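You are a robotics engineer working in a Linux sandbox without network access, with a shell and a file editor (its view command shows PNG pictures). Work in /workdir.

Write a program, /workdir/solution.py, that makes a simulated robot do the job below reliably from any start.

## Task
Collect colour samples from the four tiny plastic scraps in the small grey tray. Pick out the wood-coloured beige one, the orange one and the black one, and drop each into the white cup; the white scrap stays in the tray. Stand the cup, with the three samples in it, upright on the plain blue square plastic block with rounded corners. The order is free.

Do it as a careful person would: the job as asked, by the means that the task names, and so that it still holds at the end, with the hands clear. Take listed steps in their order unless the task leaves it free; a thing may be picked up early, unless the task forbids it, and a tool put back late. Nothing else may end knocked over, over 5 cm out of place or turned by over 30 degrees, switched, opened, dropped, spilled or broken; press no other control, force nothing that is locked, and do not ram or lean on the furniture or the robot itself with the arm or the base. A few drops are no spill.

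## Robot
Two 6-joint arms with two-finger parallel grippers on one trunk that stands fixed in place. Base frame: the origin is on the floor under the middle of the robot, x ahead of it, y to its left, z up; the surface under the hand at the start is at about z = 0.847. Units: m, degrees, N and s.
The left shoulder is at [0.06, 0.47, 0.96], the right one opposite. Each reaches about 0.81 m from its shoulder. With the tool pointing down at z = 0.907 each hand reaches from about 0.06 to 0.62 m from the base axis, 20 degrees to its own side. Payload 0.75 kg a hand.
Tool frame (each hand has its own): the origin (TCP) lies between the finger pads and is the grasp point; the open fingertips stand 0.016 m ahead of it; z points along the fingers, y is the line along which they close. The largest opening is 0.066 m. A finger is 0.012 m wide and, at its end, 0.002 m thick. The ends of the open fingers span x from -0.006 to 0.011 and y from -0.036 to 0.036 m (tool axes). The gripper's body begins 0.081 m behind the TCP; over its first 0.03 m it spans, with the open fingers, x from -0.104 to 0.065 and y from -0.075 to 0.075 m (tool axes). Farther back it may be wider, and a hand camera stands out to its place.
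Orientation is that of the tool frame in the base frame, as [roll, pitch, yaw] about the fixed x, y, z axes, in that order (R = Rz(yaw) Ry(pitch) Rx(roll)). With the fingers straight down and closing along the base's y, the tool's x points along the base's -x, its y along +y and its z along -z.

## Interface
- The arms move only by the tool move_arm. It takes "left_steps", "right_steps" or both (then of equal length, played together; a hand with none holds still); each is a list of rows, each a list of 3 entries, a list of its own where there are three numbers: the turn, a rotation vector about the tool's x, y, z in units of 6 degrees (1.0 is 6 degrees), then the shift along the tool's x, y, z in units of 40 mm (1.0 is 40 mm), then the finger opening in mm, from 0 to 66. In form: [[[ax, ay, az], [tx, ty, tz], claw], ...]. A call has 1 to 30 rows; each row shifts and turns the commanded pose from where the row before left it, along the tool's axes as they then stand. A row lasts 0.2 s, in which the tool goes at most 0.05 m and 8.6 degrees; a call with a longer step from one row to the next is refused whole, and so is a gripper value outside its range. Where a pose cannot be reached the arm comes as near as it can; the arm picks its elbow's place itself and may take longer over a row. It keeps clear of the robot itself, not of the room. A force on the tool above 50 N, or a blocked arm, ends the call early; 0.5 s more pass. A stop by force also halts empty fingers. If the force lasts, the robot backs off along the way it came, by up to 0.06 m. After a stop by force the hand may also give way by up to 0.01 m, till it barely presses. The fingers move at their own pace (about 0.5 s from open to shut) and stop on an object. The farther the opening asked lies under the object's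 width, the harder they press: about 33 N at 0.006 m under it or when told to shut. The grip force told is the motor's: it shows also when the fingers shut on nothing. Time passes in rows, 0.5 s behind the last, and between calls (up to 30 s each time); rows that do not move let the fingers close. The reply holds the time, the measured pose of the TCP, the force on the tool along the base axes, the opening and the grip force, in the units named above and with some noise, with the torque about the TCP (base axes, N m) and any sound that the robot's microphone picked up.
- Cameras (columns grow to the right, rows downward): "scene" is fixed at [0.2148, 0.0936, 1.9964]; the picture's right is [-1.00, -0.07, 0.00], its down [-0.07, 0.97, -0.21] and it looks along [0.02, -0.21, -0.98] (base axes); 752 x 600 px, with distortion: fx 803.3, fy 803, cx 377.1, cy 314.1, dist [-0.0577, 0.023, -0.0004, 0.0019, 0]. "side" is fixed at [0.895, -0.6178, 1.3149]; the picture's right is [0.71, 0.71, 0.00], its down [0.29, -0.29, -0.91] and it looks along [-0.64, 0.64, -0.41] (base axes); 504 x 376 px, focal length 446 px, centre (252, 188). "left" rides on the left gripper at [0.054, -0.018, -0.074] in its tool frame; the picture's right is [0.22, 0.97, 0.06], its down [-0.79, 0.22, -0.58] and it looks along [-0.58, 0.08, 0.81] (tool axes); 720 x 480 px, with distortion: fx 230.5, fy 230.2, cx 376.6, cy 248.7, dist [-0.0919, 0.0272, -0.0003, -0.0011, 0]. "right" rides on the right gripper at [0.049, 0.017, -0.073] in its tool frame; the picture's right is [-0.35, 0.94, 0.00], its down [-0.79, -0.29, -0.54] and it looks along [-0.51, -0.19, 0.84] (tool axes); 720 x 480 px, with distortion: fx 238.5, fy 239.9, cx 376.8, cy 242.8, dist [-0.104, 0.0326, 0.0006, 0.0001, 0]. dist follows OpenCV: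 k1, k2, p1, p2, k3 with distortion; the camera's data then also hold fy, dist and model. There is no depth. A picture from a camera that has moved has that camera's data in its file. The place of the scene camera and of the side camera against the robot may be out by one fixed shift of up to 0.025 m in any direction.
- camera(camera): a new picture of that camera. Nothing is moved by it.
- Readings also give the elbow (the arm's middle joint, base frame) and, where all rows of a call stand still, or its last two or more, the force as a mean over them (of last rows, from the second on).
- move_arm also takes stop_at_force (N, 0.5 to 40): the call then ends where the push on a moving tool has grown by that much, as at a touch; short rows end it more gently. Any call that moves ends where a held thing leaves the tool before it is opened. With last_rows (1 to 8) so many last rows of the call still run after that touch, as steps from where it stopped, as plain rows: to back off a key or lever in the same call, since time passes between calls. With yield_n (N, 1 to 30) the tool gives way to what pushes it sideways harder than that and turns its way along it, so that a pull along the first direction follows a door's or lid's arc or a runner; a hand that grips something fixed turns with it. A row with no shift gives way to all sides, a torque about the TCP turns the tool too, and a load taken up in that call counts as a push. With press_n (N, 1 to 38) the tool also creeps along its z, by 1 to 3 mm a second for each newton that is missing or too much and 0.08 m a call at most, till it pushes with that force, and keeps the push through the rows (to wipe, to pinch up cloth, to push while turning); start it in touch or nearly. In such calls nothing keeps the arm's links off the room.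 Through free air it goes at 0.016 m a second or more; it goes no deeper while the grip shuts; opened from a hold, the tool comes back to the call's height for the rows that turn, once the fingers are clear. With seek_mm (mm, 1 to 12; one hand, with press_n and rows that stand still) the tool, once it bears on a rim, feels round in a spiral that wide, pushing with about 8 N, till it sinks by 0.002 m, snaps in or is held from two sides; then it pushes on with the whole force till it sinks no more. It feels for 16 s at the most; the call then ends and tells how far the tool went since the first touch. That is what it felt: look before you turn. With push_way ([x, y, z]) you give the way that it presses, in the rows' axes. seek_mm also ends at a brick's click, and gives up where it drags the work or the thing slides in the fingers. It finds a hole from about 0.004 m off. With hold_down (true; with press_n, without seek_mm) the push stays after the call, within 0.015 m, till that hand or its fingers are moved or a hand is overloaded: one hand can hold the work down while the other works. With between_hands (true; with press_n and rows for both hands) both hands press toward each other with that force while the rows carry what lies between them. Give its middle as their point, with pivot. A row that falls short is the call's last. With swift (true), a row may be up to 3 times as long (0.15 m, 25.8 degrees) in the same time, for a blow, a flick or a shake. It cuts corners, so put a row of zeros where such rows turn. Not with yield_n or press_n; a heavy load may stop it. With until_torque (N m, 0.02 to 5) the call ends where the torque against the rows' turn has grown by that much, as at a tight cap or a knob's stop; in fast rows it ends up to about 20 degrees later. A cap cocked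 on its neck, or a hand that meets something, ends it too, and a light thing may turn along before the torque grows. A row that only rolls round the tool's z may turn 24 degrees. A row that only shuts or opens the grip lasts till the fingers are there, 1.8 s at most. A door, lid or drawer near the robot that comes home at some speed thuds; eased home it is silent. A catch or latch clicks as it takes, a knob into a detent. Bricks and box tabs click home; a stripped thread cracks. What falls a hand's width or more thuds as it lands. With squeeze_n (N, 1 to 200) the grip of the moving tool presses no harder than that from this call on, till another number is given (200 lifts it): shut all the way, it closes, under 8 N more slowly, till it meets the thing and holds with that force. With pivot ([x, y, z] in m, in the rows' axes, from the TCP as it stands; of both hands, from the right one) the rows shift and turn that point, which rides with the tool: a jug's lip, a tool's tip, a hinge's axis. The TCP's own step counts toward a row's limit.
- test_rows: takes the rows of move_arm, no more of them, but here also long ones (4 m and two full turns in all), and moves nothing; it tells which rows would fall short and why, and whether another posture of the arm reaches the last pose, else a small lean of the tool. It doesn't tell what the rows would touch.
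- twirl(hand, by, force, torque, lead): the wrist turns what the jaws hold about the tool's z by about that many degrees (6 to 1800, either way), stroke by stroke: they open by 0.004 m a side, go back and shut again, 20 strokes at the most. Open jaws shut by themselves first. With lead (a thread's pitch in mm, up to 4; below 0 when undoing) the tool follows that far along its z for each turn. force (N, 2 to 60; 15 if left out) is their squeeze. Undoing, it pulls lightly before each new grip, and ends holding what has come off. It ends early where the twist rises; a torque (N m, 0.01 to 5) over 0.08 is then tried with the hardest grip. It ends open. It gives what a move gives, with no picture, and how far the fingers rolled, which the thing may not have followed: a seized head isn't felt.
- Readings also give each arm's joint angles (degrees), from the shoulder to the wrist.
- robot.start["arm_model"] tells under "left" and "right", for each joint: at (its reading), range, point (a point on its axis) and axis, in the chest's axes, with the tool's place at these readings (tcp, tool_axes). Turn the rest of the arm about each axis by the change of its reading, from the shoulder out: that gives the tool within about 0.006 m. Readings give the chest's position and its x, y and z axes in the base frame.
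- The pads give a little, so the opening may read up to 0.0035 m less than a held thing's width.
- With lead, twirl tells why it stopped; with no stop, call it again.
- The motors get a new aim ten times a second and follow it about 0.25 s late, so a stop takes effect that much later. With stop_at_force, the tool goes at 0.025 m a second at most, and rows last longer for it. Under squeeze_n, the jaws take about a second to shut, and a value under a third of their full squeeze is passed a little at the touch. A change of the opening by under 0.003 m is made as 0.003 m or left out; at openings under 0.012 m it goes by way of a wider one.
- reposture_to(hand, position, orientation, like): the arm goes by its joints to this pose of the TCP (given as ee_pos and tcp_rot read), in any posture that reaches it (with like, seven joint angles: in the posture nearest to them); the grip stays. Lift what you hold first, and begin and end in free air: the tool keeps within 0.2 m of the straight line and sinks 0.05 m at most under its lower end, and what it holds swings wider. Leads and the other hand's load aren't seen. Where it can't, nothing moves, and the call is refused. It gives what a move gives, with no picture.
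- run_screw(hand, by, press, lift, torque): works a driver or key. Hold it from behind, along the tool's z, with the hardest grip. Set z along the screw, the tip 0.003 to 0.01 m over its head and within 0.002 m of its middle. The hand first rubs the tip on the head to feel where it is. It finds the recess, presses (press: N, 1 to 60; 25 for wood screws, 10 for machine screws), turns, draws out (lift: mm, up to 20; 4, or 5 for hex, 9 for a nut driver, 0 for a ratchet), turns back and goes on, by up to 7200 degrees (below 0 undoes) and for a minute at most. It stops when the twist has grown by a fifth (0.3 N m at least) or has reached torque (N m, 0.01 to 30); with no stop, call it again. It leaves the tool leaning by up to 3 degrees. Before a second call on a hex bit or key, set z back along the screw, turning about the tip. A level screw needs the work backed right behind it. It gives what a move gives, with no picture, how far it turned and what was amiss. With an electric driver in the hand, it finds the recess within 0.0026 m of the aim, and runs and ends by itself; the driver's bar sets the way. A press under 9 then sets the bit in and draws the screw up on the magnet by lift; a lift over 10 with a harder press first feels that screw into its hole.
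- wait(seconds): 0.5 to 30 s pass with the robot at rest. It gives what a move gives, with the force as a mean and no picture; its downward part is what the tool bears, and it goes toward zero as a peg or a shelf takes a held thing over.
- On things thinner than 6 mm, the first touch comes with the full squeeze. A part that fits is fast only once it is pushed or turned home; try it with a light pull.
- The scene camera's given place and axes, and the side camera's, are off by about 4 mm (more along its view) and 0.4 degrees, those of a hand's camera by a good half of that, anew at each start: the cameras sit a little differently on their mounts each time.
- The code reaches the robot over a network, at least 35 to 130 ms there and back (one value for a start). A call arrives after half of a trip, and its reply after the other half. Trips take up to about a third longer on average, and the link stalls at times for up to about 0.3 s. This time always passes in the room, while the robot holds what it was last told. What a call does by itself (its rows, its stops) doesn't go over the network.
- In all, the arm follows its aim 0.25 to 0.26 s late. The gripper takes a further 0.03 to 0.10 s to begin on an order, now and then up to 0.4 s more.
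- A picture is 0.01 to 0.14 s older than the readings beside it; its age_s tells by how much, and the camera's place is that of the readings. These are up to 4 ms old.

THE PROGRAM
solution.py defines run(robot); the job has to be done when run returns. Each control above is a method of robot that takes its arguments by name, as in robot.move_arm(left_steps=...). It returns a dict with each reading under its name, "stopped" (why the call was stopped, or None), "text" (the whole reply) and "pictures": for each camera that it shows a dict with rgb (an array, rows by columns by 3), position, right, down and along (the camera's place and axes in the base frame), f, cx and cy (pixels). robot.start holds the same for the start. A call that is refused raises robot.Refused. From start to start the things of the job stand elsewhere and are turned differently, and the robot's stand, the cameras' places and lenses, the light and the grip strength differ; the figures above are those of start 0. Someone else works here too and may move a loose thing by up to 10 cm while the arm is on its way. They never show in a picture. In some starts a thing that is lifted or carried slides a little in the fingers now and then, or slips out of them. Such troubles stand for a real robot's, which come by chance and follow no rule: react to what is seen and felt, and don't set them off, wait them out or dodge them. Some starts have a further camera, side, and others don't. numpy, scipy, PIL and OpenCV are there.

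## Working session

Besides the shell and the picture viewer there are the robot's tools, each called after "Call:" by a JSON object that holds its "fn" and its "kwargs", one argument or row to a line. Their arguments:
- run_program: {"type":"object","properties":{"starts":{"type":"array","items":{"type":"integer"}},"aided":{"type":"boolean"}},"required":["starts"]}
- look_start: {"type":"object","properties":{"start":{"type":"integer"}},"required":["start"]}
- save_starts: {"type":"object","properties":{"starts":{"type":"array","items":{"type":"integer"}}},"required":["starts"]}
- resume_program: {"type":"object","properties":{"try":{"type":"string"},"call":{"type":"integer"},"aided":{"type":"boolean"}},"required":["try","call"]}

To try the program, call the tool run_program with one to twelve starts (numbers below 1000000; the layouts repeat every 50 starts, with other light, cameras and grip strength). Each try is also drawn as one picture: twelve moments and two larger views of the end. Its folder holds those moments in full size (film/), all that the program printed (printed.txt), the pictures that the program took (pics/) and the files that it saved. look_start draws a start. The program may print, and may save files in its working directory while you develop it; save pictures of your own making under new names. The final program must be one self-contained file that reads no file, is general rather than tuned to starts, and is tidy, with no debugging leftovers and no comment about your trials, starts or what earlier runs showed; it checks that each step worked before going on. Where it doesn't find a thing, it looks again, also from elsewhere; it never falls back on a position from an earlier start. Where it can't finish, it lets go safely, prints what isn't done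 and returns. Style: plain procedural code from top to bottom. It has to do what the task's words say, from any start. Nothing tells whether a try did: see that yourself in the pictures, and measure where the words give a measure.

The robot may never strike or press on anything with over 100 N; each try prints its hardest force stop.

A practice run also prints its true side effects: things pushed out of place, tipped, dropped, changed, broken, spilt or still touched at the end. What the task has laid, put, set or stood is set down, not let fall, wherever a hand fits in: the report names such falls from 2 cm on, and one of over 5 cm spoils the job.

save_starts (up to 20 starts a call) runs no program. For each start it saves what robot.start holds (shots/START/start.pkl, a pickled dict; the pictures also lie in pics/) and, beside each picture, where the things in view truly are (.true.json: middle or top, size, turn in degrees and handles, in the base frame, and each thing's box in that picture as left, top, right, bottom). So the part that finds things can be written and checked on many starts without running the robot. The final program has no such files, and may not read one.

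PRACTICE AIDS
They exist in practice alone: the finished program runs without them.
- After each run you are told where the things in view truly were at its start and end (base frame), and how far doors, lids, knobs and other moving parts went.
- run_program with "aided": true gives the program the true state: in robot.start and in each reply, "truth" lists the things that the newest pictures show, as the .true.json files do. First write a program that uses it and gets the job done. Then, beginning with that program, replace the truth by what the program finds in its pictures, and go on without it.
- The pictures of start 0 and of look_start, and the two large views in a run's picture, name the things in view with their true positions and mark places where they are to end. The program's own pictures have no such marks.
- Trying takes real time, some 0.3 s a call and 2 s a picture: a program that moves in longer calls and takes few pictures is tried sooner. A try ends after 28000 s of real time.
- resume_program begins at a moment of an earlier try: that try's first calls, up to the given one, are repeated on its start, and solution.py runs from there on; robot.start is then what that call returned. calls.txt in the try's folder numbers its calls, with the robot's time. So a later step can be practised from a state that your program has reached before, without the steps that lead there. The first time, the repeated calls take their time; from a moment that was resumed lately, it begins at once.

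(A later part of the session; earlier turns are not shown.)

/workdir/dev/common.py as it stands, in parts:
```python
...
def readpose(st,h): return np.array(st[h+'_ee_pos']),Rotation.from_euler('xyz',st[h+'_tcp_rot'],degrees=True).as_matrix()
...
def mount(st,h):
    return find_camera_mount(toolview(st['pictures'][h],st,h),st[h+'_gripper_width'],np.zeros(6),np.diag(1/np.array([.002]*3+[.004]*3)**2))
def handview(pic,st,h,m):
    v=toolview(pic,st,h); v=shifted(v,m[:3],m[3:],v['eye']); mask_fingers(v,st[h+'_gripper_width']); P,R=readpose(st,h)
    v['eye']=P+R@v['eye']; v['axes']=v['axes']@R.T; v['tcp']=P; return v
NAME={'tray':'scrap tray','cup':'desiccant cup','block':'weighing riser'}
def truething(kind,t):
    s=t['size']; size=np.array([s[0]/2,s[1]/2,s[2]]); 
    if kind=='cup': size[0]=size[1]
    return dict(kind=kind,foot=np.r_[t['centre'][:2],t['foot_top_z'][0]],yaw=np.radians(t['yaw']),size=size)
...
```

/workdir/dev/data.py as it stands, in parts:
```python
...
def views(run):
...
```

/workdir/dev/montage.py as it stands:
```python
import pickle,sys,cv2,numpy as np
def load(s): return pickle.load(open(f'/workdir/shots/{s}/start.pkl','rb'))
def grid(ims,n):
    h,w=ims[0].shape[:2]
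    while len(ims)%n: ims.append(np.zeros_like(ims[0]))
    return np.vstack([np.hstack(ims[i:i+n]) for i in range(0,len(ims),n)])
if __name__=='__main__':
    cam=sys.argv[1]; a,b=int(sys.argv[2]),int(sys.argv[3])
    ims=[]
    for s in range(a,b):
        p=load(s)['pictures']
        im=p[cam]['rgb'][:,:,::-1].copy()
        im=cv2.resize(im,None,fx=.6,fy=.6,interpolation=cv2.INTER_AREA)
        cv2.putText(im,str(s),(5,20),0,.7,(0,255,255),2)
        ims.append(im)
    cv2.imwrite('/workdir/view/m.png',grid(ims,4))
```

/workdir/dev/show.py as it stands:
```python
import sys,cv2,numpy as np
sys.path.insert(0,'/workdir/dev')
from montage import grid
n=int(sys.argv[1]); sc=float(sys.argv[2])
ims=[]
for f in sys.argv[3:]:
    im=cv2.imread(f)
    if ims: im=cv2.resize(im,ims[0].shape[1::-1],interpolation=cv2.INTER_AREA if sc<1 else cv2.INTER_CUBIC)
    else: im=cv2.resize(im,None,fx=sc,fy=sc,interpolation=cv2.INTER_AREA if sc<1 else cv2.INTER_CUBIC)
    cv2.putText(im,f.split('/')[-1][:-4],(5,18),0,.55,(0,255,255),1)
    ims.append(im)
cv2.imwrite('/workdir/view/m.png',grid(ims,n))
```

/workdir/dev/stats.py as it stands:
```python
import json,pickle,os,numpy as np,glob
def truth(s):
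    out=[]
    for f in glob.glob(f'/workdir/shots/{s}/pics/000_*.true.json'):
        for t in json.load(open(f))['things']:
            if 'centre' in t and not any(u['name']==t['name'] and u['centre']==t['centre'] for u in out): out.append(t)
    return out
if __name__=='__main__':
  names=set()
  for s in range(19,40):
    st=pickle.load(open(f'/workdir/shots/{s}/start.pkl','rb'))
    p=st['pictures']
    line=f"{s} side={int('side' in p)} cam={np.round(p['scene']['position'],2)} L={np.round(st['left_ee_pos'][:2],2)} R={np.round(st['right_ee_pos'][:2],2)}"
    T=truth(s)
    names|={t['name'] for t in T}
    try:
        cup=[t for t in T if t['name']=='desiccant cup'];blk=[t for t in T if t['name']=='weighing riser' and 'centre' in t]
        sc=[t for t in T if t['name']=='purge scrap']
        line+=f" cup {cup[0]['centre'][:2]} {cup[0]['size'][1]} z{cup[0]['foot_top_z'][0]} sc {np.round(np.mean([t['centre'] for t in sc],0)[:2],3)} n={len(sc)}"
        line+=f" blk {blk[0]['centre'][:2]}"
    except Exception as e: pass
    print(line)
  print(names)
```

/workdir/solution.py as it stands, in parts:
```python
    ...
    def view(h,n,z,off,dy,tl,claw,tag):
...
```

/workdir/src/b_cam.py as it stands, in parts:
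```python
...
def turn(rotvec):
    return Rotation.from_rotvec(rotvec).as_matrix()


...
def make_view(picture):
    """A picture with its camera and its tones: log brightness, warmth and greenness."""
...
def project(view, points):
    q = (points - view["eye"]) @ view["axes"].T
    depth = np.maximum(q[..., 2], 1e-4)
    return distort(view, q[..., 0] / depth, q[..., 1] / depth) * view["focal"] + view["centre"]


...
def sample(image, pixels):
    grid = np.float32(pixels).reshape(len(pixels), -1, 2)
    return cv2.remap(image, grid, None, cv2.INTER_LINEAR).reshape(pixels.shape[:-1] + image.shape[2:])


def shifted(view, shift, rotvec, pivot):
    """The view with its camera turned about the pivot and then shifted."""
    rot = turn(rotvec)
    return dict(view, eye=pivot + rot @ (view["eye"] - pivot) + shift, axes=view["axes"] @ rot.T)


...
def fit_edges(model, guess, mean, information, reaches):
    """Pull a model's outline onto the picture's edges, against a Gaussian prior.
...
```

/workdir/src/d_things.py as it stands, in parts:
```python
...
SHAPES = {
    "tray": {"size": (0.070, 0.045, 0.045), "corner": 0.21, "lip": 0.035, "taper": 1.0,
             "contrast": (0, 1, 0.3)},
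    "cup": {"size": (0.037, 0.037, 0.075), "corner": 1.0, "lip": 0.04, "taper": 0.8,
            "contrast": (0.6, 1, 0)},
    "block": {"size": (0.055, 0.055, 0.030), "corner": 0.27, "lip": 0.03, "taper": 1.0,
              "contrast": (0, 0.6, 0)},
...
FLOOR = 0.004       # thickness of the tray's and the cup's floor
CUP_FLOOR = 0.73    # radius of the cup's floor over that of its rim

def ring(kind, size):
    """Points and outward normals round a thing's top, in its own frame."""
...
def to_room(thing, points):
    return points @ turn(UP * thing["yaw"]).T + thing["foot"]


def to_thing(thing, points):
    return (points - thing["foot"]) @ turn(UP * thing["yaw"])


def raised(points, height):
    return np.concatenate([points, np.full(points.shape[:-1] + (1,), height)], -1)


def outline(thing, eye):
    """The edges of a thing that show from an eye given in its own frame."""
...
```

```bash
cd /workdir && sed -i 's/"corner": 0.21, "lip": 0.035/"corner": 0.215, "lip": 0.029/; s/"size": (0.037, 0.037, 0.075), "corner": 1.0, "lip": 0.04, "taper": 0.8,/"size": (0.038, 0.038, 0.075), "corner": 1.0, "lip": 0.043, "taper": 0.8,/; s/"corner": 0.27, "lip": 0.03, "taper": 1.0,/"corner": 0.23, "lip": 0.04, "taper": 1.0,/; s/CUP_FLOOR = 0.73 /CUP_FLOOR = 0.74 /' src/d_things.py && cat > src/e_belief.py <<'E'


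# ---------------------------------------------------------------- where things are

# One Kalman filter holds the bench's height, each thing's place, turn and size, and how far
# each camera truly is from its reading (a shift and a turn; for a hand, about its TCP).
SLOTS = {name: np.arange(1 + 6 * k, 7 + 6 * k)
         for k, name in enumerate(("scene", "side", "left", "right", "tray", "cup", "block"))}
WORK_AREA = (np.array([0.18, -0.66]), np.array([0.74, 0.56]))


def first_belief():
    mean, cov = np.zeros(43), np.zeros((43, 43))
    mean[0], cov[0, 0] = 0.85, 0.007 ** 2
    fixed, hand = [0.011] * 3 + [0.006] * 3, [0.005, 0.005, 0.003] + [0.045] * 3
    spreads = {"scene": fixed, "side": fixed, "left": hand, "right": hand,
               "tray": [1, 1, 3, 0.004, 0.003, 0.0023],
               "cup": [1, 1, 1e-3, 1e-5, 1e-5, 3e-4],
               "block": [1, 1, 3, 1e-4, 1e-4, 0.0013]}
    for name, slot in SLOTS.items():
        cov[slot, slot] = np.square(spreads[name])
    for kind, shape in SHAPES.items():
        slot = SLOTS[kind]
        mean[slot] = np.r_[0.4, 0, 0, shape["size"]]
        if kind != "tray":
            cov[np.ix_(slot[3:], slot[3:])] += 0.05 ** 2 * np.outer(shape["size"], shape["size"])
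    return mean, cov


def thing_from(job, kind, mean):
    values = mean[SLOTS[kind]]
    stand = job["mean"][SLOTS["block"][5]] if kind == "cup" and job["cup_on_block"] else 0.0
    return {"kind": kind, "foot": np.r_[values[:2], mean[0] + stand], "yaw": values[2], "size": values[3:]}


def known(job, kind):
    return thing_from(job, kind, job["mean"])


def top_of(thing):
    return thing["foot"] + UP * thing["size"][2]


def corrected(view, mean):
    error = mean[SLOTS[view["name"]]]
    return shifted(view, error[:3], error[3:], view["pivot"])


def plan_view(view, low, high, height, step):
    """A level grid of points, the picture's tones there, and where the picture shows them."""
    grid = np.stack(np.meshgrid(np.arange(low[0], high[0], step), np.arange(low[1], high[1], step),
                                indexing="ij"), -1)
    pixels = project(view, raised(grid, height))
    return grid, sample(view["tone"], pixels), sample(view["free"], pixels) > 0.999


def likely_places(view, thing, low, high, count):
    """Places and turns at which the picture has edges like those of a thing's top."""
    step = 0.0025
    grid, tone, shown = plan_view(view, low, high, top_of(thing)[2], step)
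    shown = ndimage.binary_erosion(shown)
    shade = {"tray": 0.15, "cup": 0.6, "block": 0.0}[thing["kind"]] * tone[..., 0] - tone[..., 1]
    slope = np.stack(np.gradient(shade), -1) * shown[..., None]
    size = np.linalg.norm(slope, axis=-1)
    edges = []
    for angle in np.arange(24) * np.pi / 12:
        match = np.maximum(-slope @ [np.cos(angle), np.sin(angle)] / (size + 1e-6), 0) ** 6
        edge = np.float32(match * size / (size + (0.3 if thing["kind"] == "block" else 0.1)))
        edges.append(np.pad(cv2.blur(cv2.dilate(edge, np.ones((5, 5))), (3, 3)), 48))
    flat, normals = ring(thing["kind"], thing["size"])
    yaws = np.radians(np.arange(0, {"tray": 180, "cup": 1, "block": 90}[thing["kind"]], 7.5))
    scores = np.zeros((len(yaws),) + shown.shape, np.float32)
    for score, yaw in zip(scores, yaws):
        cells = np.int32(np.round(flat @ turn(UP * yaw)[:2, :2].T / step)) + 48
        ways = np.int32(np.round((np.arctan2(normals[:, 1], normals[:, 0]) + yaw) * 12 / np.pi)) % 24
        for (i, j), way in zip(cells, ways):
            score += edges[way][i:i + shown.shape[0], j:j + shown.shape[1]]
    places = []
    for _ in range(count):
        k, i, j = np.unravel_index(scores.argmax(), scores.shape)
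        places.append(np.r_[grid[i, j], yaws[k]])
        scores[:, max(i - 5, 0):i + 6, max(j - 5, 0):j + 6] = 0
    return places


def colours(view, thing):
    """The tone of a thing's top, and of its rim, against the tone around it."""
    flat = ring(thing["kind"], thing["size"])[0]
    tones = []
    for scales in ((0.3, 0.5, 0.7), (0.96,), (1.3, 1.6, 1.9)):
        pixels = project(view, to_room(thing, raised(np.vstack([flat * s for s in scales]), thing["size"][2])))
        shown = sample(view["free"], pixels) > 0.999
        tones.append(np.median(sample(view["tone"], pixels)[shown], 0) if shown.any() else np.zeros(3))
    return tones[0] - tones[2], tones[1] - tones[2]


def has_its_colour(view, thing):
    top, rim = colours(view, thing)
    if thing["kind"] == "block":
        return top[1] < -0.5 and top[2] < 0.25
    if thing["kind"] == "cup":
        return rim[0] > 0.05 and rim[1] < 0
    return top[0] < 0.25 and rim[1] < 0 and top[2] < 0.2


def fit_thing(job, view, kind, guess, freedom):
    """Fit a thing that may have moved by about so much; gives the belief that would follow."""
    slot = SLOTS[kind]
    used = np.r_[0, SLOTS[view["name"]], slot]
    cov = job["cov"].copy()
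    cov[slot[:3], slot[:3]] += np.square([freedom, freedom, 0 if kind == "cup" else 10 * freedom])
    information = np.linalg.inv(cov[np.ix_(used, used)])

    def unpack(values):
        mean = job["mean"].copy()
        mean[used] = values
        return corrected(view, mean), thing_from(job, kind, mean)

    def model(values, like):
        (seen, thing), (seen_like, thing_like) = unpack(values), unpack(like)
        return (seen,) + outline(thing, to_thing(thing_like, seen_like["eye"]))

    reaches = (18, 12, 8, 6, 4, 3, 2) if view["name"] in ("left", "right") else (8, 6, 4, 3, 2, 2)
    values, total, match, visible = fit_edges(model, guess[used], job["mean"][used], information, reaches)
    change = values - job["mean"][used]
    gain = cov[:, used] @ information
    plausible = change @ information @ change < 30 and visible > 0.35 and has_its_colour(*unpack(values))
    return {"mean": job["mean"] + gain @ change,
            "cov": cov - gain @ (cov[np.ix_(used, used)] - np.linalg.inv(total)) @ gain.T,
            "dbg": (match, visible, change @ information @ change, *np.concatenate(colours(*unpack(values)))),  #DEV
            "score": (match - 0.3 * (1 - visible)) * plausible}


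def locate(job, view, kind):
    """Find a thing in a view, where it was or anywhere else, and update the belief."""
    slot = SLOTS[kind]
    fits = [fit_thing(job, view, kind, job["mean"], 0.0007)] if kind in job["seen"] else []
    if not fits or fits[0]["score"] < 0.75:
        low, high = WORK_AREA
        if view["name"] in ("left", "right"):
            low, high = view["eye"][:2] - 0.28, view["eye"][:2] + 0.28
        period = np.pi if kind == "tray" else np.pi / 2
        loose = []
        for place in likely_places(corrected(view, job["mean"]), known(job, kind), low, high, 4):
            guess = job["mean"].copy()
            place[2] -= period * np.round((place[2] - guess[slot[2]]) / period)
            guess[slot[:3]] = place
            loose.append(fit_thing(job, view, kind, guess, 0.1))
        moved = max(loose, key=lambda fit: fit["score"])
        job["dbg"] = loose  #DEV
        fits += [fit_thing(job, view, kind, moved["mean"], 0.0007), dict(moved, score=moved["score"] - 0.06)]
    best = max(fits, key=lambda fit: fit["score"])
    dev_located(job, view, kind, fits, best)  #DEV
    if best["score"] < 0.55:
        return False
    job["mean"], job["cov"] = best["mean"], (best["cov"] + best["cov"].T) / 2
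    job["seen"].add(kind)
    return True
E
cat > dev/scenetest.py <<'E'
from common import *
import common
from stats import truth
common.dev_located=lambda job,view,kind,fits,best: job.__setitem__('best',best)
cam=sys.argv[1]; R={k:[] for k in NAME}; F={k:[] for k in NAME}; t0=time.time(); bad=[]
for s in sorted(map(int,os.listdir('/workdir/shots'))):
    st=load(s); T=truth(s); 
    if cam not in st['pictures']: print(s,'no side'); continue
    m,c=first_belief(); job=dict(mean=m,cov=c,seen=set(),cup_on_block=False)
    v=make_view(st['pictures'][cam]); v.update(name=cam,pivot=v['eye'])
    for k in ('tray','cup','block'):
        ok=locate(job,v,k); t=[t for t in T if t['name']==NAME[k]]
        if not t: 
            if not ok: print(s,k,'notfound, no truth')
            continue
        tt=truething(k,t[0]); e=known(job,k); d=np.linalg.norm(e['foot']-tt['foot'])
        for f in job['dbg']:
            if np.linalg.norm(f['mean'][SLOTS[k][:2]]-tt['foot'][:2])>.05: F[k].append((f['score'],s))
        if not ok or d>.04: print(s,k,ok,round(d,3),[np.round(f['dbg'],2).tolist() for f in job['dbg'][:1]]); bad.append(s)
        else: R[k].append(np.r_[job['best']['dbg'],e['size']/tt['size'],d*1e3])
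np.set_printoptions(precision=2)
for k in R: print(k,len(R[k]),'false',np.round(sorted(F[k])[-3:],2).tolist()); print(np.percentile(R[k],[0,10,50,90,100],axis=0))
print(time.time()-t0)
E
cd dev; python3 scenetest.py scene
```

```text
3 block False 0.172 [[0.59, 1.0, 4.36, -0.69, -0.57, 0.4, -0.58, -0.4, 0.26]]
39 tray False 0.034 [[0.35, 1.0, 1.96, -0.09, -0.78, 0.03, -0.1, -0.52, 0.0]]
65 tray False 0.165 [[0.22, 0.89, 0.29, -0.72, -0.51, 0.36, -0.45, -0.17, 0.02]]
77 tray False 0.259 [[0.37, 1.0, 0.12, -0.14, -1.03, -0.08, -0.14, -0.65, -0.09]]
84 block True 0.044 [[0.29, 1.0, 1.74, -0.06, -0.58, 0.06, -0.08, -0.56, 0.01]]
89 block False 0.456 [[0.59, 1.0, 5.37, -0.63, -0.61, 0.42, -0.56, -0.47, 0.18]]
tray 53 false [[0.54, 4.0], [0.56, 4.0], [0.57, 26.0]]
[[ 0.76  0.95  0.28 -0.72 -0.61 -0.18 -0.43 -0.68 -0.18  0.93  0.89  0.93  2.22]
 [ 0.84  1.    0.43 -0.46 -0.51 -0.14 -0.27 -0.57 -0.14  1.    0.99  0.94  6.42]
 [ 0.95  1.    1.14 -0.25 -0.33 -0.08 -0.12 -0.39 -0.08  1.01  1.    0.99 12.83]
 [ 1.    1.    2.4  -0.08 -0.24  0.01  0.08 -0.3   0.    1.02  1.02  1.05 18.79]
 [ 1.    1.    5.2   0.04 -0.17  0.04  0.14 -0.24  0.03  1.04  1.03  1.07 30.34]]
cup 59 false [[0.37, 22.0], [0.41, 10.0], [0.41, 89.0]]
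[[ 0.64  1.    0.02 -0.53 -0.53 -0.15  0.1  -0.54 -0.15  1.01  1.01  0.98  2.56]
 [ 0.74  1.    0.08 -0.34 -0.41 -0.13  0.26 -0.47 -0.12  1.03  1.03  1.    5.5 ]
 [ 0.85  1.    0.5  -0.13 -0.28 -0.05  0.39 -0.32 -0.05  1.05  1.05  1.02 12.13]
 [ 0.98  1.    2.23  0.07 -0.18  0.02  0.52 -0.2   0.01  1.06  1.06  1.03 19.45]
 [ 0.99  1.    4.63  0.36 -0.04  0.06  0.65 -0.02  0.04  1.08  1.08  1.05 35.72]]
block 52 false [[0.0, 89.0], [0.0, 89.0], [0.74, 10.0]]
[[ 0.66  1.    0.08 -0.37 -1.64 -0.29 -0.44 -1.32 -0.28  0.97  0.97  0.87  4.33]
 [ 0.86  1.    0.18 -0.3  -1.24 -0.22 -0.3  -1.11 -0.22  0.99  0.99  0.92  6.85]
 [ 1.    1.    0.81 -0.16 -1.01 -0.15 -0.19 -0.95 -0.15  1.01  1.01  0.99 12.32]
 [ 1.    1.    2.27 -0.01 -0.84 -0.05 -0.06 -0.78 -0.06  1.02  1.02  1.1  21.44]
 [ 1.    1.    2.81  0.32 -0.72  0.05  0.13 -0.65  0.02  1.03  1.03  1.16 31.08]]
55.58569002151489
```

```bash
cd /workdir && sed -i 's/(0.038, 0.038, 0.075)/(0.0385, 0.0385, 0.075)/' src/d_things.py && python3 dev/show.py 3 0.7 $(for s in 39 65 77 84 89 119; do echo shots/$s/pics/000_scene.png; done)
```

```text
(no output)
```

View /workdir/view/m.png

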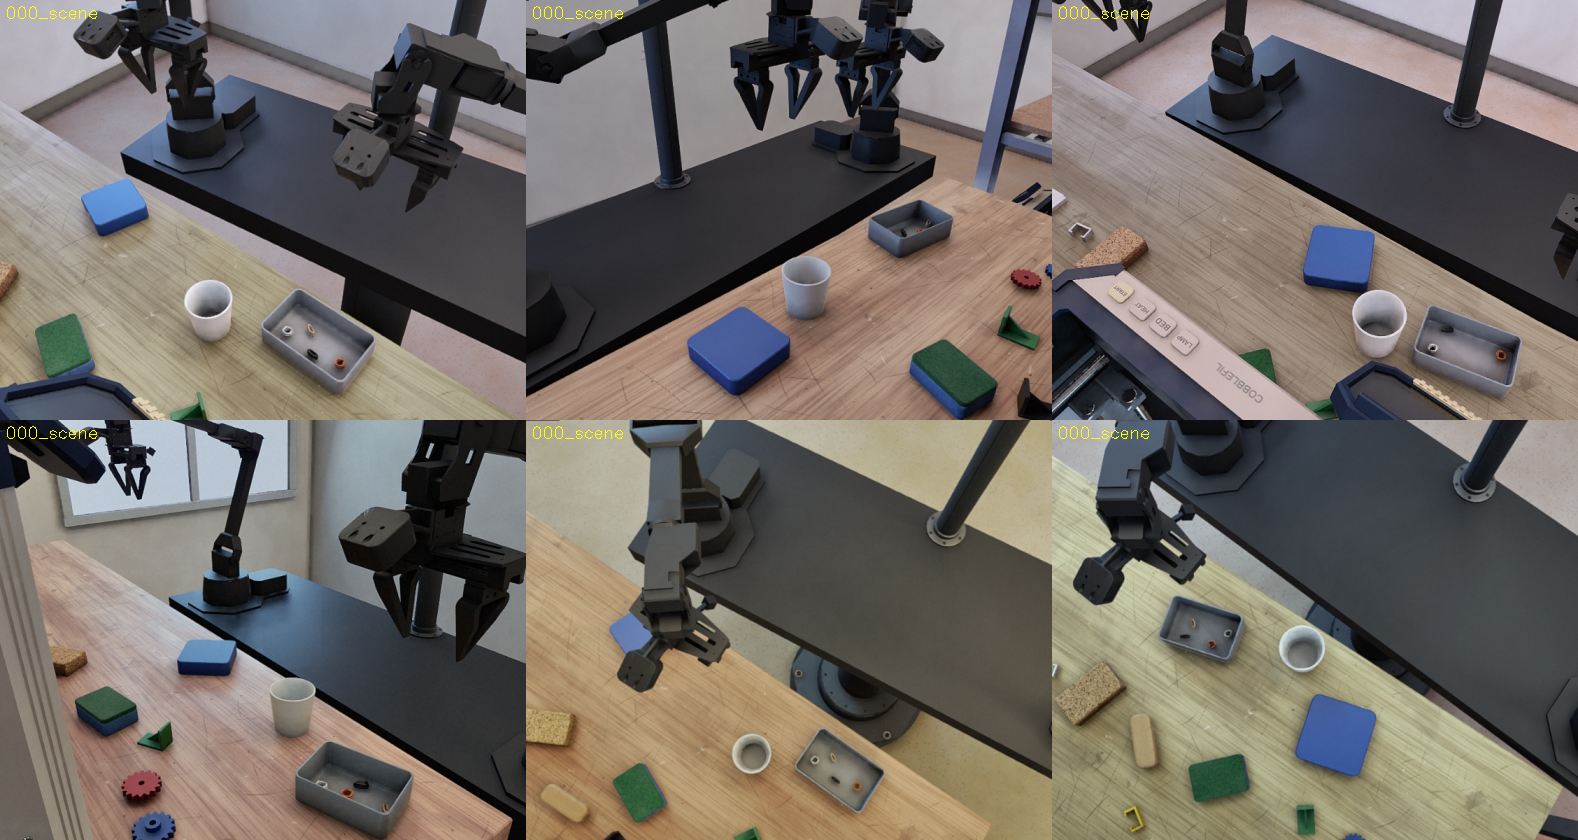

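```bash
cd /workdir && python3 - <<'E'
s=open('src/e_belief.py').read()
a=s.index('def likely_places'); b=s.index('    flat, normals = ring(thing["kind"], thing["size"])\n    yaws')
s=s[:a]+'''def edge_maps(view, kind, low, high, height, step):
    """For 24 outward directions, how near each point of a level grid is to a fitting edge."""
    grid, tone, shown = plan_view(view, low, high, height, step)
    shade = {"tray": 0.15, "cup": 0.6, "block": 0.0}[kind] * tone[..., 0] - tone[..., 1]
    slope = np.stack(np.gradient(shade), -1) * ndimage.binary_erosion(shown)[..., None]
    size = np.linalg.norm(slope, axis=-1)
    maps = []
    for way in WAYS:
        match = np.maximum(-slope @ way / (size + 1e-6), 0) ** 6
        edge = np.float32(match * size / (size + (0.3 if kind == "block" else 0.1)))
        maps.append(cv2.blur(cv2.dilate(edge, np.ones((5, 5))), (3, 3)))
    return grid, np.array(maps)


def likely_places(view, thing, low, high, count):
    """Places and turns at which the picture has edges like those of a thing's silhouette."""
    step = 0.0025
    grid, edges = edge_maps(view, thing["kind"], low, high, top_of(thing)[2], step)
    if thing["kind"] != "cup":
        wall_shows = np.moveaxis((view["eye"][:2] - grid) @ WAYS.T, -1, 0) > 0
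        edges = np.where(wall_shows, edge_maps(view, thing["kind"], low, high, thing["foot"][2], step)[1], edges)
    rows, columns = grid.shape[:2]
    edges = np.pad(edges, ((0, 0), (48, 48), (48, 48)))
'''+s[b:]
s=s.replace('np.zeros((len(yaws),) + shown.shape, np.float32)','np.zeros((len(yaws), rows, columns), np.float32)').replace('edges[way][i:i + shown.shape[0], j:j + shown.shape[1]]','edges[way, i:i + rows, j:j + columns]')
s=s.replace('''np.array([0.74, 0.56]))
''','''np.array([0.74, 0.56]))
WAYS = np.stack([np.cos(np.arange(24) * np.pi / 12), np.sin(np.arange(24) * np.pi / 12)], -1)
''').replace('if best["score"] < 0.55:','if best["score"] < (0.5 if kind == "cup" else 0.6):')
open('src/e_belief.py','w').write(s)
E
cd dev; python3 scenetest.py scene | grep -v '^ \[' & cd /workdir/dev; python3 scenetest.py side | grep -v '^ \[' > /tmp/side.txt; wait; echo SIDE; cut -c1-110 /tmp/side.txt
```

```text
3 block False 0.172 [[0.49, 1.0, 0.08, -0.8, -0.33, -0.02, -0.8, -0.37, -0.02]]
84 block True 0.046 [[0.91, 1.0, 0.47, -0.07, -0.52, 0.06, -0.13, -0.49, 0.02]]
89 block False 0.456 [[0.75, 1.0, 3.15, -0.05, -0.31, -0.01, 0.09, -0.35, -0.03]]
tray 56 false [[0.51, 19.0], [0.53, 4.0], [0.53, 118.0]]
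[[ 0.78  0.95  0.28 -0.76 -0.61 -0.18 -0.43 -0.68 -0.18  0.93  0.97  0.93  2.22]
cup 59 false [[0.35, 2.0], [0.38, 10.0], [0.43, 89.0]]
[[ 0.67  1.    0.03 -0.53 -0.53 -0.15  0.1  -0.53 -0.14  1.01  1.01  0.97  2.73]
block 52 false [[0.0, 89.0], [0.74, 10.0], [0.75, 10.0]]
[[ 0.68  1.    0.08 -0.37 -1.64 -0.29 -0.44 -1.33 -0.28  0.97  0.97  0.87  5.08]
64.95056819915771
SIDE
1 cup False 0.082 [[0.27, 0.82, 2.71, -0.24, -1.13, -0.03, -0.33, -0.52, -0.04]]
3 cup False 0.076 [[0.32, 1.0, 0.28, -0.03, 0.03, 0.03, -0.04, 0.03, 0.02]]
3 block True 0.05 [[1.0, 1.0, 0.11, -0.26, -0.74, -0.01, -0.3, -0.58, -0.03]]
6 tray False 0.141 [[0.44, 1.0, 0.33, 0.62, -0.78, -0.08, 0.54, -0.24, -0.07]]
6 cup True 0.041 [[0.93, 1.0, 0.04, 0.06, -0.33, -0.02, 0.17, -0.23, -0.01]]
7 tray False 0.127 [[0.31, 1.0, 0.4, -0.24, -1.25, -0.06, -0.12, -0.28, -0.05]]
12 block True 0.049 [[0.76, 1.0, 1.36, -0.01, -0.6, 0.01, -0.06, -0.41, -0.02]]
13 cup False 0.138 [[0.39, 1.0, 0.13, -0.12, -0.47, 0.11, -0.13, -0.45, 0.08]]
14 tray False 0.116 [[0.32, 1.0, 2.22, 0.61, -0.81, -0.09, 0.6, -0.81, -0.09]]
15 cup False 0.147 [[0.4, 1.0, 1.15, 0.03, -0.37, 0.15, -0.01, -0.36, 0.12]]
15 block False 0.282 [[0.79, 1.0, 0.3, -0.0, -0.44, -0.04, -0.13, -0.44, -0.06]]
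16 cup False 0.065 [[0.34, 0.8, 0.09, -0.39, -0.61, 0.24, -0.33, -0.53, 0.19]]
19 cup False 0.124 [[0.42, 1.0, 0.22, 0.56, 0.28, 0.12, -0.15, 0.09, -0.0]]
20 tray True 0.045 [[0.94, 1.0, 2.09, -0.6, -0.31, 0.03, -0.2, -0.36, 0.01]]
20 cup True 0.053 [[0.92, 1.0, 0.34, 0.09, -0.25, 0.02, 0.14, -0.24, 0.03]]
20 block True 0.048 [[1.0, 1.0, 1.26, -0.0, -0.69, 0.02, 0.02, -0.53, -0.01]]
22 tray False 0.035 [[0.28, 1.0, 0.57, -0.15, -1.34, -0.17, -0.1, -0.77, -0.17]]
23 block False 0.105 [[0.78, 1.0, 1.26, -0.03, -0.45, 0.07, -0.11, -0.33, 0.03]]
25 tray False 0.142 [[0.41, 1.0, 0.31, -0.46, -1.38, -0.09, -0.08, -0.49, -0.08]]
25 cup True 0.048 [[0.82, 1.0, 0.04, 0.2, -0.19, -0.0, 0.18, -0.18, -0.01]]
26 tray False 0.158 [[0.27, 1.0, 0.9, -0.05, -0.92, -0.13, -0.05, -0.58, -0.11]]
28 cup False 0.051 [[0.3, 1.0, 0.88, -0.68, -0.67, 0.1, -0.81, -0.75, -0.11]]
29 cup False 0.039 [[0.9, 1.0, 0.41, -0.17, -0.3, 0.01, 0.04, -0.2, -0.0]]
30 tray False 0.051 [[0.44, 1.0, 0.98, 0.07, -1.33, -0.17, 0.04, -0.74, -0.15]]
31 tray False 0.144 [[0.3, 1.0, 2.95, -0.27, -1.14, -0.16, -0.16, -0.96, -0.17]]
32 cup False 0.05 [[0.28, 0.75, 0.35, 0.75, 0.32, 0.04, 0.73, 0.32, 0.04]]
34 block False 0.163 [[0.65, 1.0, 1.21, -0.11, -0.26, -0.0, -0.03, -0.28, -0.0]]
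37 cup False 0.139 [[0.35, 0.77, 0.06, -0.13, -0.21, 0.03, -0.29, -0.14, 0.02]]
38 cup False 0.109 [[0.28, 1.0, 1.78, 0.2, -0.3, 0.03, 0.11, -0.24, 0.01]]
38 block False 0.238 [[0.87, 1.0, 0.47, -0.1, -0.45, 0.01, -0.14, -0.35, -0.01]]
39 block True 0.05 [[0.99, 1.0, 0.46, -0.1, -0.84, -0.09, -0.06, -0.46, -0.07]]
52 cup False 0.138 [[0.37, 0.77, 0.32, 0.12, -0.05, -0.01, -0.1, -0.04, -0.01]]
55 tray False 0.114 [[0.26, 1.0, 0.29, 0.35, -1.03, -0.07, 0.32, -0.54, -0.06]]
59 cup False 0.066 [[0.21, 1.0, 0.57, -0.05, -0.05, -0.0, -0.02, -0.04, 0.0]]
61 tray False 0.05 [[0.38, 1.0, 0.49, -0.36, -1.05, -0.22, -0.29, -0.72, -0.2]]
63 cup False 0.138 [[0.31, 1.0, 1.18, -0.17, 0.0, -0.0, -0.11, -0.0, -0.0]]
65 cup False 0.147 [[0.32, 1.0, 1.72, 0.06, -0.07, 0.0, -0.02, -0.1, 0.0]]
67 tray False 0.128 [[0.29, 1.0, 1.03, 0.67, -0.72, -0.02, 0.34, -0.48, -0.03]]
77 tray False 0.259 [[0.55, 1.0, 13.24, -0.26, -1.41, -0.13, -0.2, -1.28, -0.13]]
81 tray False 0.144 [[0.38, 1.0, 0.53, -0.13, -1.2, -0.24, -0.06, -0.66, -0.2]]
84 tray False 0.321 [[0.3, 1.0, 0.94, 0.56, -0.89, -0.1, 0.52, -0.69, -0.09]]
84 cup True 0.042 [[0.83, 1.0, 0.06, 0.93, -0.07, 0.0, 0.83, -0.05, 0.0]]
84 block True 0.049 [[0.97, 1.0, 0.47, 0.55, -1.19, -0.1, 0.53, -0.97, -0.1]]
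89 tray False 0.034 [[0.42, 1.0, 1.81, -0.05, -0.65, 0.01, -0.12, -0.56, -0.02]]
89 block True 0.065 [[1.0, 1.0, 0.6, -0.05, -0.64, 0.01, -0.08, -0.43, -0.02]]
122 tray False 0.035 [[0.21, 1.0, 1.1, -0.34, -1.09, -0.03, -0.3, -0.81, -0.02]]
tray 39 false [[0.6, 69.0], [0.64, 9.0], [0.67, 27.0]]
[[ 0.74  0.91  0.38 -0.83 -0.77 -0.2  -0.37 -0.61 -0.18  0.98  0.97  0.92  5.58]
cup 40 false [[0.42, 28.0], [0.45, 19.0], [0.92, 20.0]]
[[ 0.65  1.    0.03 -0.3  -0.72 -0.19  0.12 -0.55 -0.15  1.03  1.03  0.99  7.55]
block 45 false [[1.0, 89.0], [1.0, 89.0], [1.0, 89.0]]
[[ 0.68  1.    0.07 -0.47 -1.58 -0.31 -0.45 -1.39 -0.29  0.96  0.96  0.93  6.32]
64.52986907958984
```

```bash
cd /workdir && python3 - <<'E'
s=open('src/e_belief.py').read()
s=s.replace('("scene", "side", "left"','("scene", "left"').replace('43','37').replace('''    fixed, hand = [0.011] * 3 + [0.006] * 3, [0.005, 0.005, 0.003] + [0.045] * 3
    spreads = {"scene": fixed, "side": fixed, "left": hand, "right": hand,''','''    hand = [0.005, 0.005, 0.003] + [0.045] * 3
    spreads = {"scene": [0.011] * 3 + [0.006] * 3, "left": hand, "right": hand,''')
s=s.replace('top[1] < -0.5 and','top[1] < -0.35 and')
s=s.replace('''    plausible = change @ information @ change < 30 and visible > 0.35 and has_its_colour(*unpack(values))
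''','''    rival = {"tray": "block", "block": "tray"}.get(kind)
    taken = rival in job["seen"] and np.linalg.norm(values[7:9] - job["mean"][SLOTS[rival][:2]]) < 0.06
    plausible = (change @ information @ change < 30 and visible > 0.35 and not taken
                 and has_its_colour(*unpack(values)))
''').replace('return top[0] < 0.25 and rim[1] < 0 and top[2] < 0.2','return top[0] < 0.25 and rim[1] < 0 and top[2] < 0.2')
open('src/e_belief.py','w').write(s)
E
cd dev; cat > handtest.py <<'E'
from common import *
import common
common.dev_located=lambda job,view,kind,fits,best: job.update(best=best,nf=len(fits),which=[f is best for f in fits].index(True))
out=[]
for run in sys.argv[1:]:
    s=int(run.split('start')[1]); st0=load(s); M={h:mount(st0,h)[0] for h in ('left','right')}
    m,c=first_belief(); job=dict(mean=m,cov=c,seen=set(),cup_on_block=False); line=[]
    for n,v in enumerate(views(run)):
        if n==0:
            w=make_view(v['pic']); w.update(name='scene',pivot=w['eye']); print(s,[locate(job,w,k) for k in ('tray','cup','block')])
        if v['tag'] not in NAME: continue
        h=v['cam']; k=v['tag']; w=handview(v['pic'],v['st'],h,M[h]); w.update(name=h,pivot=w['tcp'])
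        sl=SLOTS[h]; job['cov'][sl,sl]+=np.square([.0012]*3+[.012]*3)
        t0=time.time(); ok=locate(job,w,k); tt=truething(k,v['TR'][NAME[k]]); e=known(job,k)
        if k=='cup': tt['size'][:2]*=1.04
        line.append('%s%s %d/%d %.2f c%.0f s%+.1f h%+.1f z%+.1f'%(k[0],'' if ok else '!!',job['which'],job['nf'],job['best']['score'],job['best']['dbg'][2],(e['size'][0]/tt['size'][0]-1)*100,1e3*(e['size'][2]-tt['size'][2]),1e3*(e['foot'][2]-tt['foot'][2])))
        if k=='tray': out.append((s,corrected(w,job['mean']),e,v['pic']['rgb'],tt,v['TR']['scraps']))
    print(' | '.join(line))
pickle.dump(out,open('/tmp/trayviews.pkl','wb'))
E
python3 handtest.py 006_start1 006_start5 006_start7 006_start8
cat > scr0.py <<'E'
from common import *
ims=[]
D=pickle.load(open('/tmp/trayviews.pkl','rb'))
for s,v,t,rgb,tt,sc in [D[i] for i in (0,3,6,8,12,16,18,21)]:
    g=np.stack(np.meshgrid(np.arange(-.075,.075,.0005),np.arange(-.05,.05,.0005)),-1)
    px=project(v,to_room(t,raised(g,.010))); tone=sample(v['tone'],px)
    bg=cv2.resize(ndimage.median_filter(tone[::4,::4],(13,13,1)),tone.shape[1::-1])
    d=tone-bg
    f=lambda a:cv2.applyColorMap(np.uint8(np.clip(128+a*128,0,255)),cv2.COLORMAP_JET)
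    ims.append(np.hstack([sample(rgb,px)[:,:,::-1],f(d[...,0]),f(d[...,1])]))
cv2.imwrite('/workdir/view/m.png',grid(ims,2))
E
python3 scr0.py
```

```text
1 [True, True, True]
t 0/1 1.00 c2 s+0.1 h-1.0 z-0.3 | t 0/1 0.96 c0 s+0.1 h-1.0 z-0.2 | t 0/1 0.91 c1 s-0.1 h-1.0 z+0.2 | t 0/1 0.90 c4 s-0.2 h-1.0 z+0.4 | t 0/1 0.92 c0 s-0.1 h-1.0 z+0.4 | t 0/1 0.89 c3 s+0.0 h-0.6 z-0.2 | c 0/1 0.77 c0 s-0.9 h-0.7 z-0.2 | c 0/1 0.80 c0 s-1.0 h-0.7 z+0.1 | c 0/1 0.85 c4 s-1.1 h-0.8 z+3.2 | c 0/1 0.76 c1 s-1.1 h-0.8 z+3.3 | c 0/1 0.80 c1 s-1.1 h-0.8 z+3.3 | b 0/3 0.68 c3 s-0.9 h+0.8 z+3.6 | b 0/1 0.95 c3 s-1.1 h+0.3 z+3.5
5 [True, True, True]
t 0/1 0.89 c5 s-0.5 h+0.2 z+2.2 | t 0/1 0.94 c2 s-0.9 h+0.3 z+3.2 | t 0/1 0.91 c4 s-0.5 h-0.3 z+3.0 | t 0/1 0.84 c12 s-1.0 h-0.6 z+4.2 | t 0/3 0.70 c6 s-0.9 h-0.7 z+4.1 | t 0/3 0.73 c3 s-0.7 h-0.6 z+3.7 | c 0/3 0.65 c3 s-1.1 h-0.8 z+4.2 | c 0/1 0.81 c2 s-0.9 h-0.7 z+3.8 | c 1/3 0.80 c4 s-0.9 h-0.7 z+2.3 | c 0/1 0.80 c3 s-1.2 h-0.9 z+3.0 | c 0/1 0.80 c0 s-1.2 h-0.9 z+3.0 | b 0/1 0.97 c4 s-0.2 h-1.1 z+4.1 | b 0/1 0.97 c0 s-0.2 h-1.1 z+3.9
7 [True, True, True]
t 0/1 0.98 c2 s-0.0 h-2.9 z+2.4 | t 0/1 0.98 c1 s-0.1 h-2.9 z+2.7 | t 0/1 0.82 c1 s-0.5 h-3.0 z+3.5 | t 0/1 0.80 c2 s-0.2 h-3.1 z+3.1 | t 0/1 0.93 c1 s-0.1 h-3.2 z+3.1 | t 0/1 0.90 c2 s+0.0 h-3.2 z+2.8 | c 0/1 0.83 c12 s+0.5 h-0.6 z+2.6 | c 0/3 0.74 c2 s+0.2 h-0.8 z+1.9 | c 0/3 0.70 c2 s-0.2 h-1.1 z+2.7 | c 0/3 0.71 c1 s-0.3 h-1.2 z+3.0 | b 0/1 0.97 c1 s-1.0 h-0.6 z+3.1 | b 0/1 0.90 c1 s-0.9 h-0.8 z+2.9
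8 [True, True, True]
t 0/1 0.96 c2 s+0.1 h+2.1 z-0.6 | t 0/1 0.92 c0 s-0.0 h+2.2 z-0.4 | t 0/1 0.91 c1 s-0.3 h+2.2 z+0.0 | t 0/1 0.89 c1 s-0.6 h+2.2 z+0.6 | t 0/1 0.91 c0 s-0.7 h+2.2 z+0.7 | t 0/1 0.82 c3 s-0.6 h+2.1 z+0.5 | c 1/3 0.69 c4 s-0.1 h-1.2 z+1.1 | c 0/3 0.66 c0 s-0.2 h-1.3 z+1.3 | c 0/1 0.77 c3 s-0.1 h-1.2 z+2.7 | c 0/1 0.79 c1 s-0.2 h-1.2 z+3.0 | c 0/1 0.85 c1 s-0.2 h-1.2 z+3.1 | b 0/1 0.89 c5 s-1.3 h+0.5 z+3.9 | b 0/1 0.87 c2 s-1.3 h+0.3 z+3.8
```

View /workdir/view/m.png

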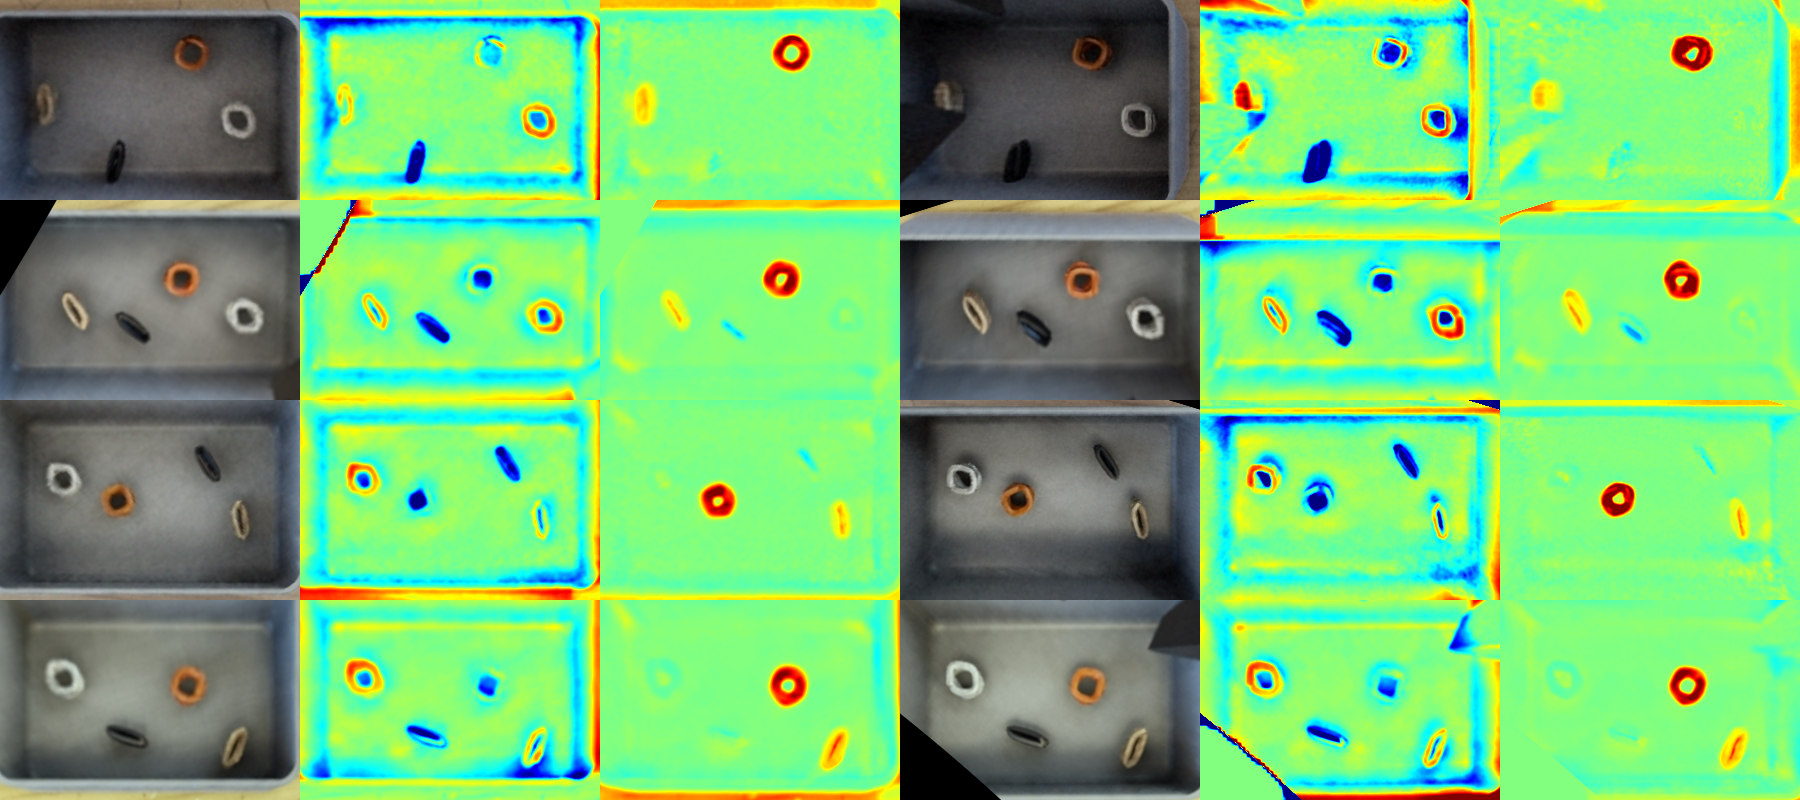

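```bash
cd /workdir/dev && cat > fric.py <<'E'
from common import *
SH={'left':np.array([.06,.47,.96]),'right':np.array([.06,-.47,.96])}
def ik(h,p,R):
    w=p-.2*R[:,2]-SH[h]; az=np.arctan2(w[1],w[0]); r=np.hypot(*w[:2]); d=np.linalg.norm(w)
    L1,L2=.3059,.3
    e=np.arccos(np.clip((d*d-L1*L1-L2*L2)/(2*L1*L2),-1,1)); a=np.arctan2(r,w[2])-np.arctan2(L2*np.sin(e),L1+L2*np.cos(e))
    F=turn(UP*az)@turn([0,a+e,0])
    return np.degrees(np.r_[az,a,e,Rotation.from_matrix(F.T@R).as_euler('ZYZ')])
if __name__=='__main__':
  rows=[]
  for s in (1,5,7,8):
    L=pickle.load(open(f'/workdir/runs/006_start{s}/log.pkl','rb')); prev={}
    for r in L:
        if 'cmd' not in r: continue
        h,p,R=r['cmd']; P,Rm=readpose(r,h); qc=ik(h,p,R); qm=ik(h,P,Rm)
        if h in prev and r['tag']!='park': rows.append(np.r_[qm-prev[h],qm-qc,np.hypot(*(P-SH[h])[:2]),(P-p)*1e3,r['tag']=='down',s])
        prev[h]=qm
  rows=np.array(rows); np.set_printoptions(precision=2)
  for j in range(6):
    for sg in (1,-1):
        for lo,hi in ((0,.46),(.46,.58),(.58,1)):
            m=(rows[:,j]*sg>.3)&(rows[:,12]>lo)&(rows[:,12]<hi)
            print('j%d %+d r>%.2f'%(j,sg,lo) if lo==0 else '',np.percentile(rows[m,6+j],[10,50,90]) if m.any() else '-',end=' ')
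        print()
  for d in (0,1): print(np.percentile(rows[rows[:,16]==d,13:16],[0,10,50,90,100],axis=0).T)
E
python3 fric.py
```

```text
j0 +1 r>0.00 [-0.42 -0.1   0.15]  [-0.19 -0.09  0.07]  [-0.1  -0.06 -0.02] 
j0 -1 r>0.00 [0.04 0.21 0.31]  [-0.09  0.18  0.28]  [0.03 0.14 0.18] 
j1 +1 r>0.00 [-0.72 -0.59 -0.43]  [-1.01 -0.49  0.14]  [-0.55  0.14  0.83] 
j1 -1 r>0.00 [0.9  1.47 1.88]  [0.97 1.76 2.43]  [1.25 1.58 1.64] 
j2 +1 r>0.00 [-0.86 -0.45 -0.17]  [-1.02 -0.45  0.14]  [-1.83 -0.94 -0.15] 
j2 -1 r>0.00 [0.2  0.7  0.94]  [0.17 0.6  1.53]  [-1.25  0.42  0.73] 
j3 +1 r>0.00 [-0.6  -0.52  0.11]  [-0.63 -0.33  0.29]  [-0.41 -0.02  0.23] 
j3 -1 r>0.00 [-0.19  0.02  0.76]  [-0.21 -0.05  0.51]  [-0.18  0.1   0.41] 
j4 +1 r>0.00 [-0.56 -0.45 -0.19]  [-0.79 -0.31  0.12]  [-0.67 -0.16  0.47] 
j4 -1 r>0.00 [-0.04  0.27  0.46]  [-0.14  0.34  0.79]  [-0.09  0.85  1.37] 
j5 +1 r>0.00 [-0.51 -0.3   0.01]  [-0.39 -0.15  0.14]  [-0.49 -0.19  0.15] 
j5 -1 r>0.00 [0.03 0.41 0.62]  [0.09 0.36 0.51]  [-0.11  0.02  0.15] 
[[ -5.44  -2.17  -0.12   1.95   4.08]
 [ -4.97  -2.43   0.15   1.99   5.8 ]
 [-19.8  -16.    -3.     3.08   7.3 ]]
[[ -2.34  -1.04   0.42   2.11   3.14]
 [ -2.57  -1.72  -0.13   2.39   3.3 ]
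 [-17.9  -12.1   -0.7    7.7    9.4 ]]
```

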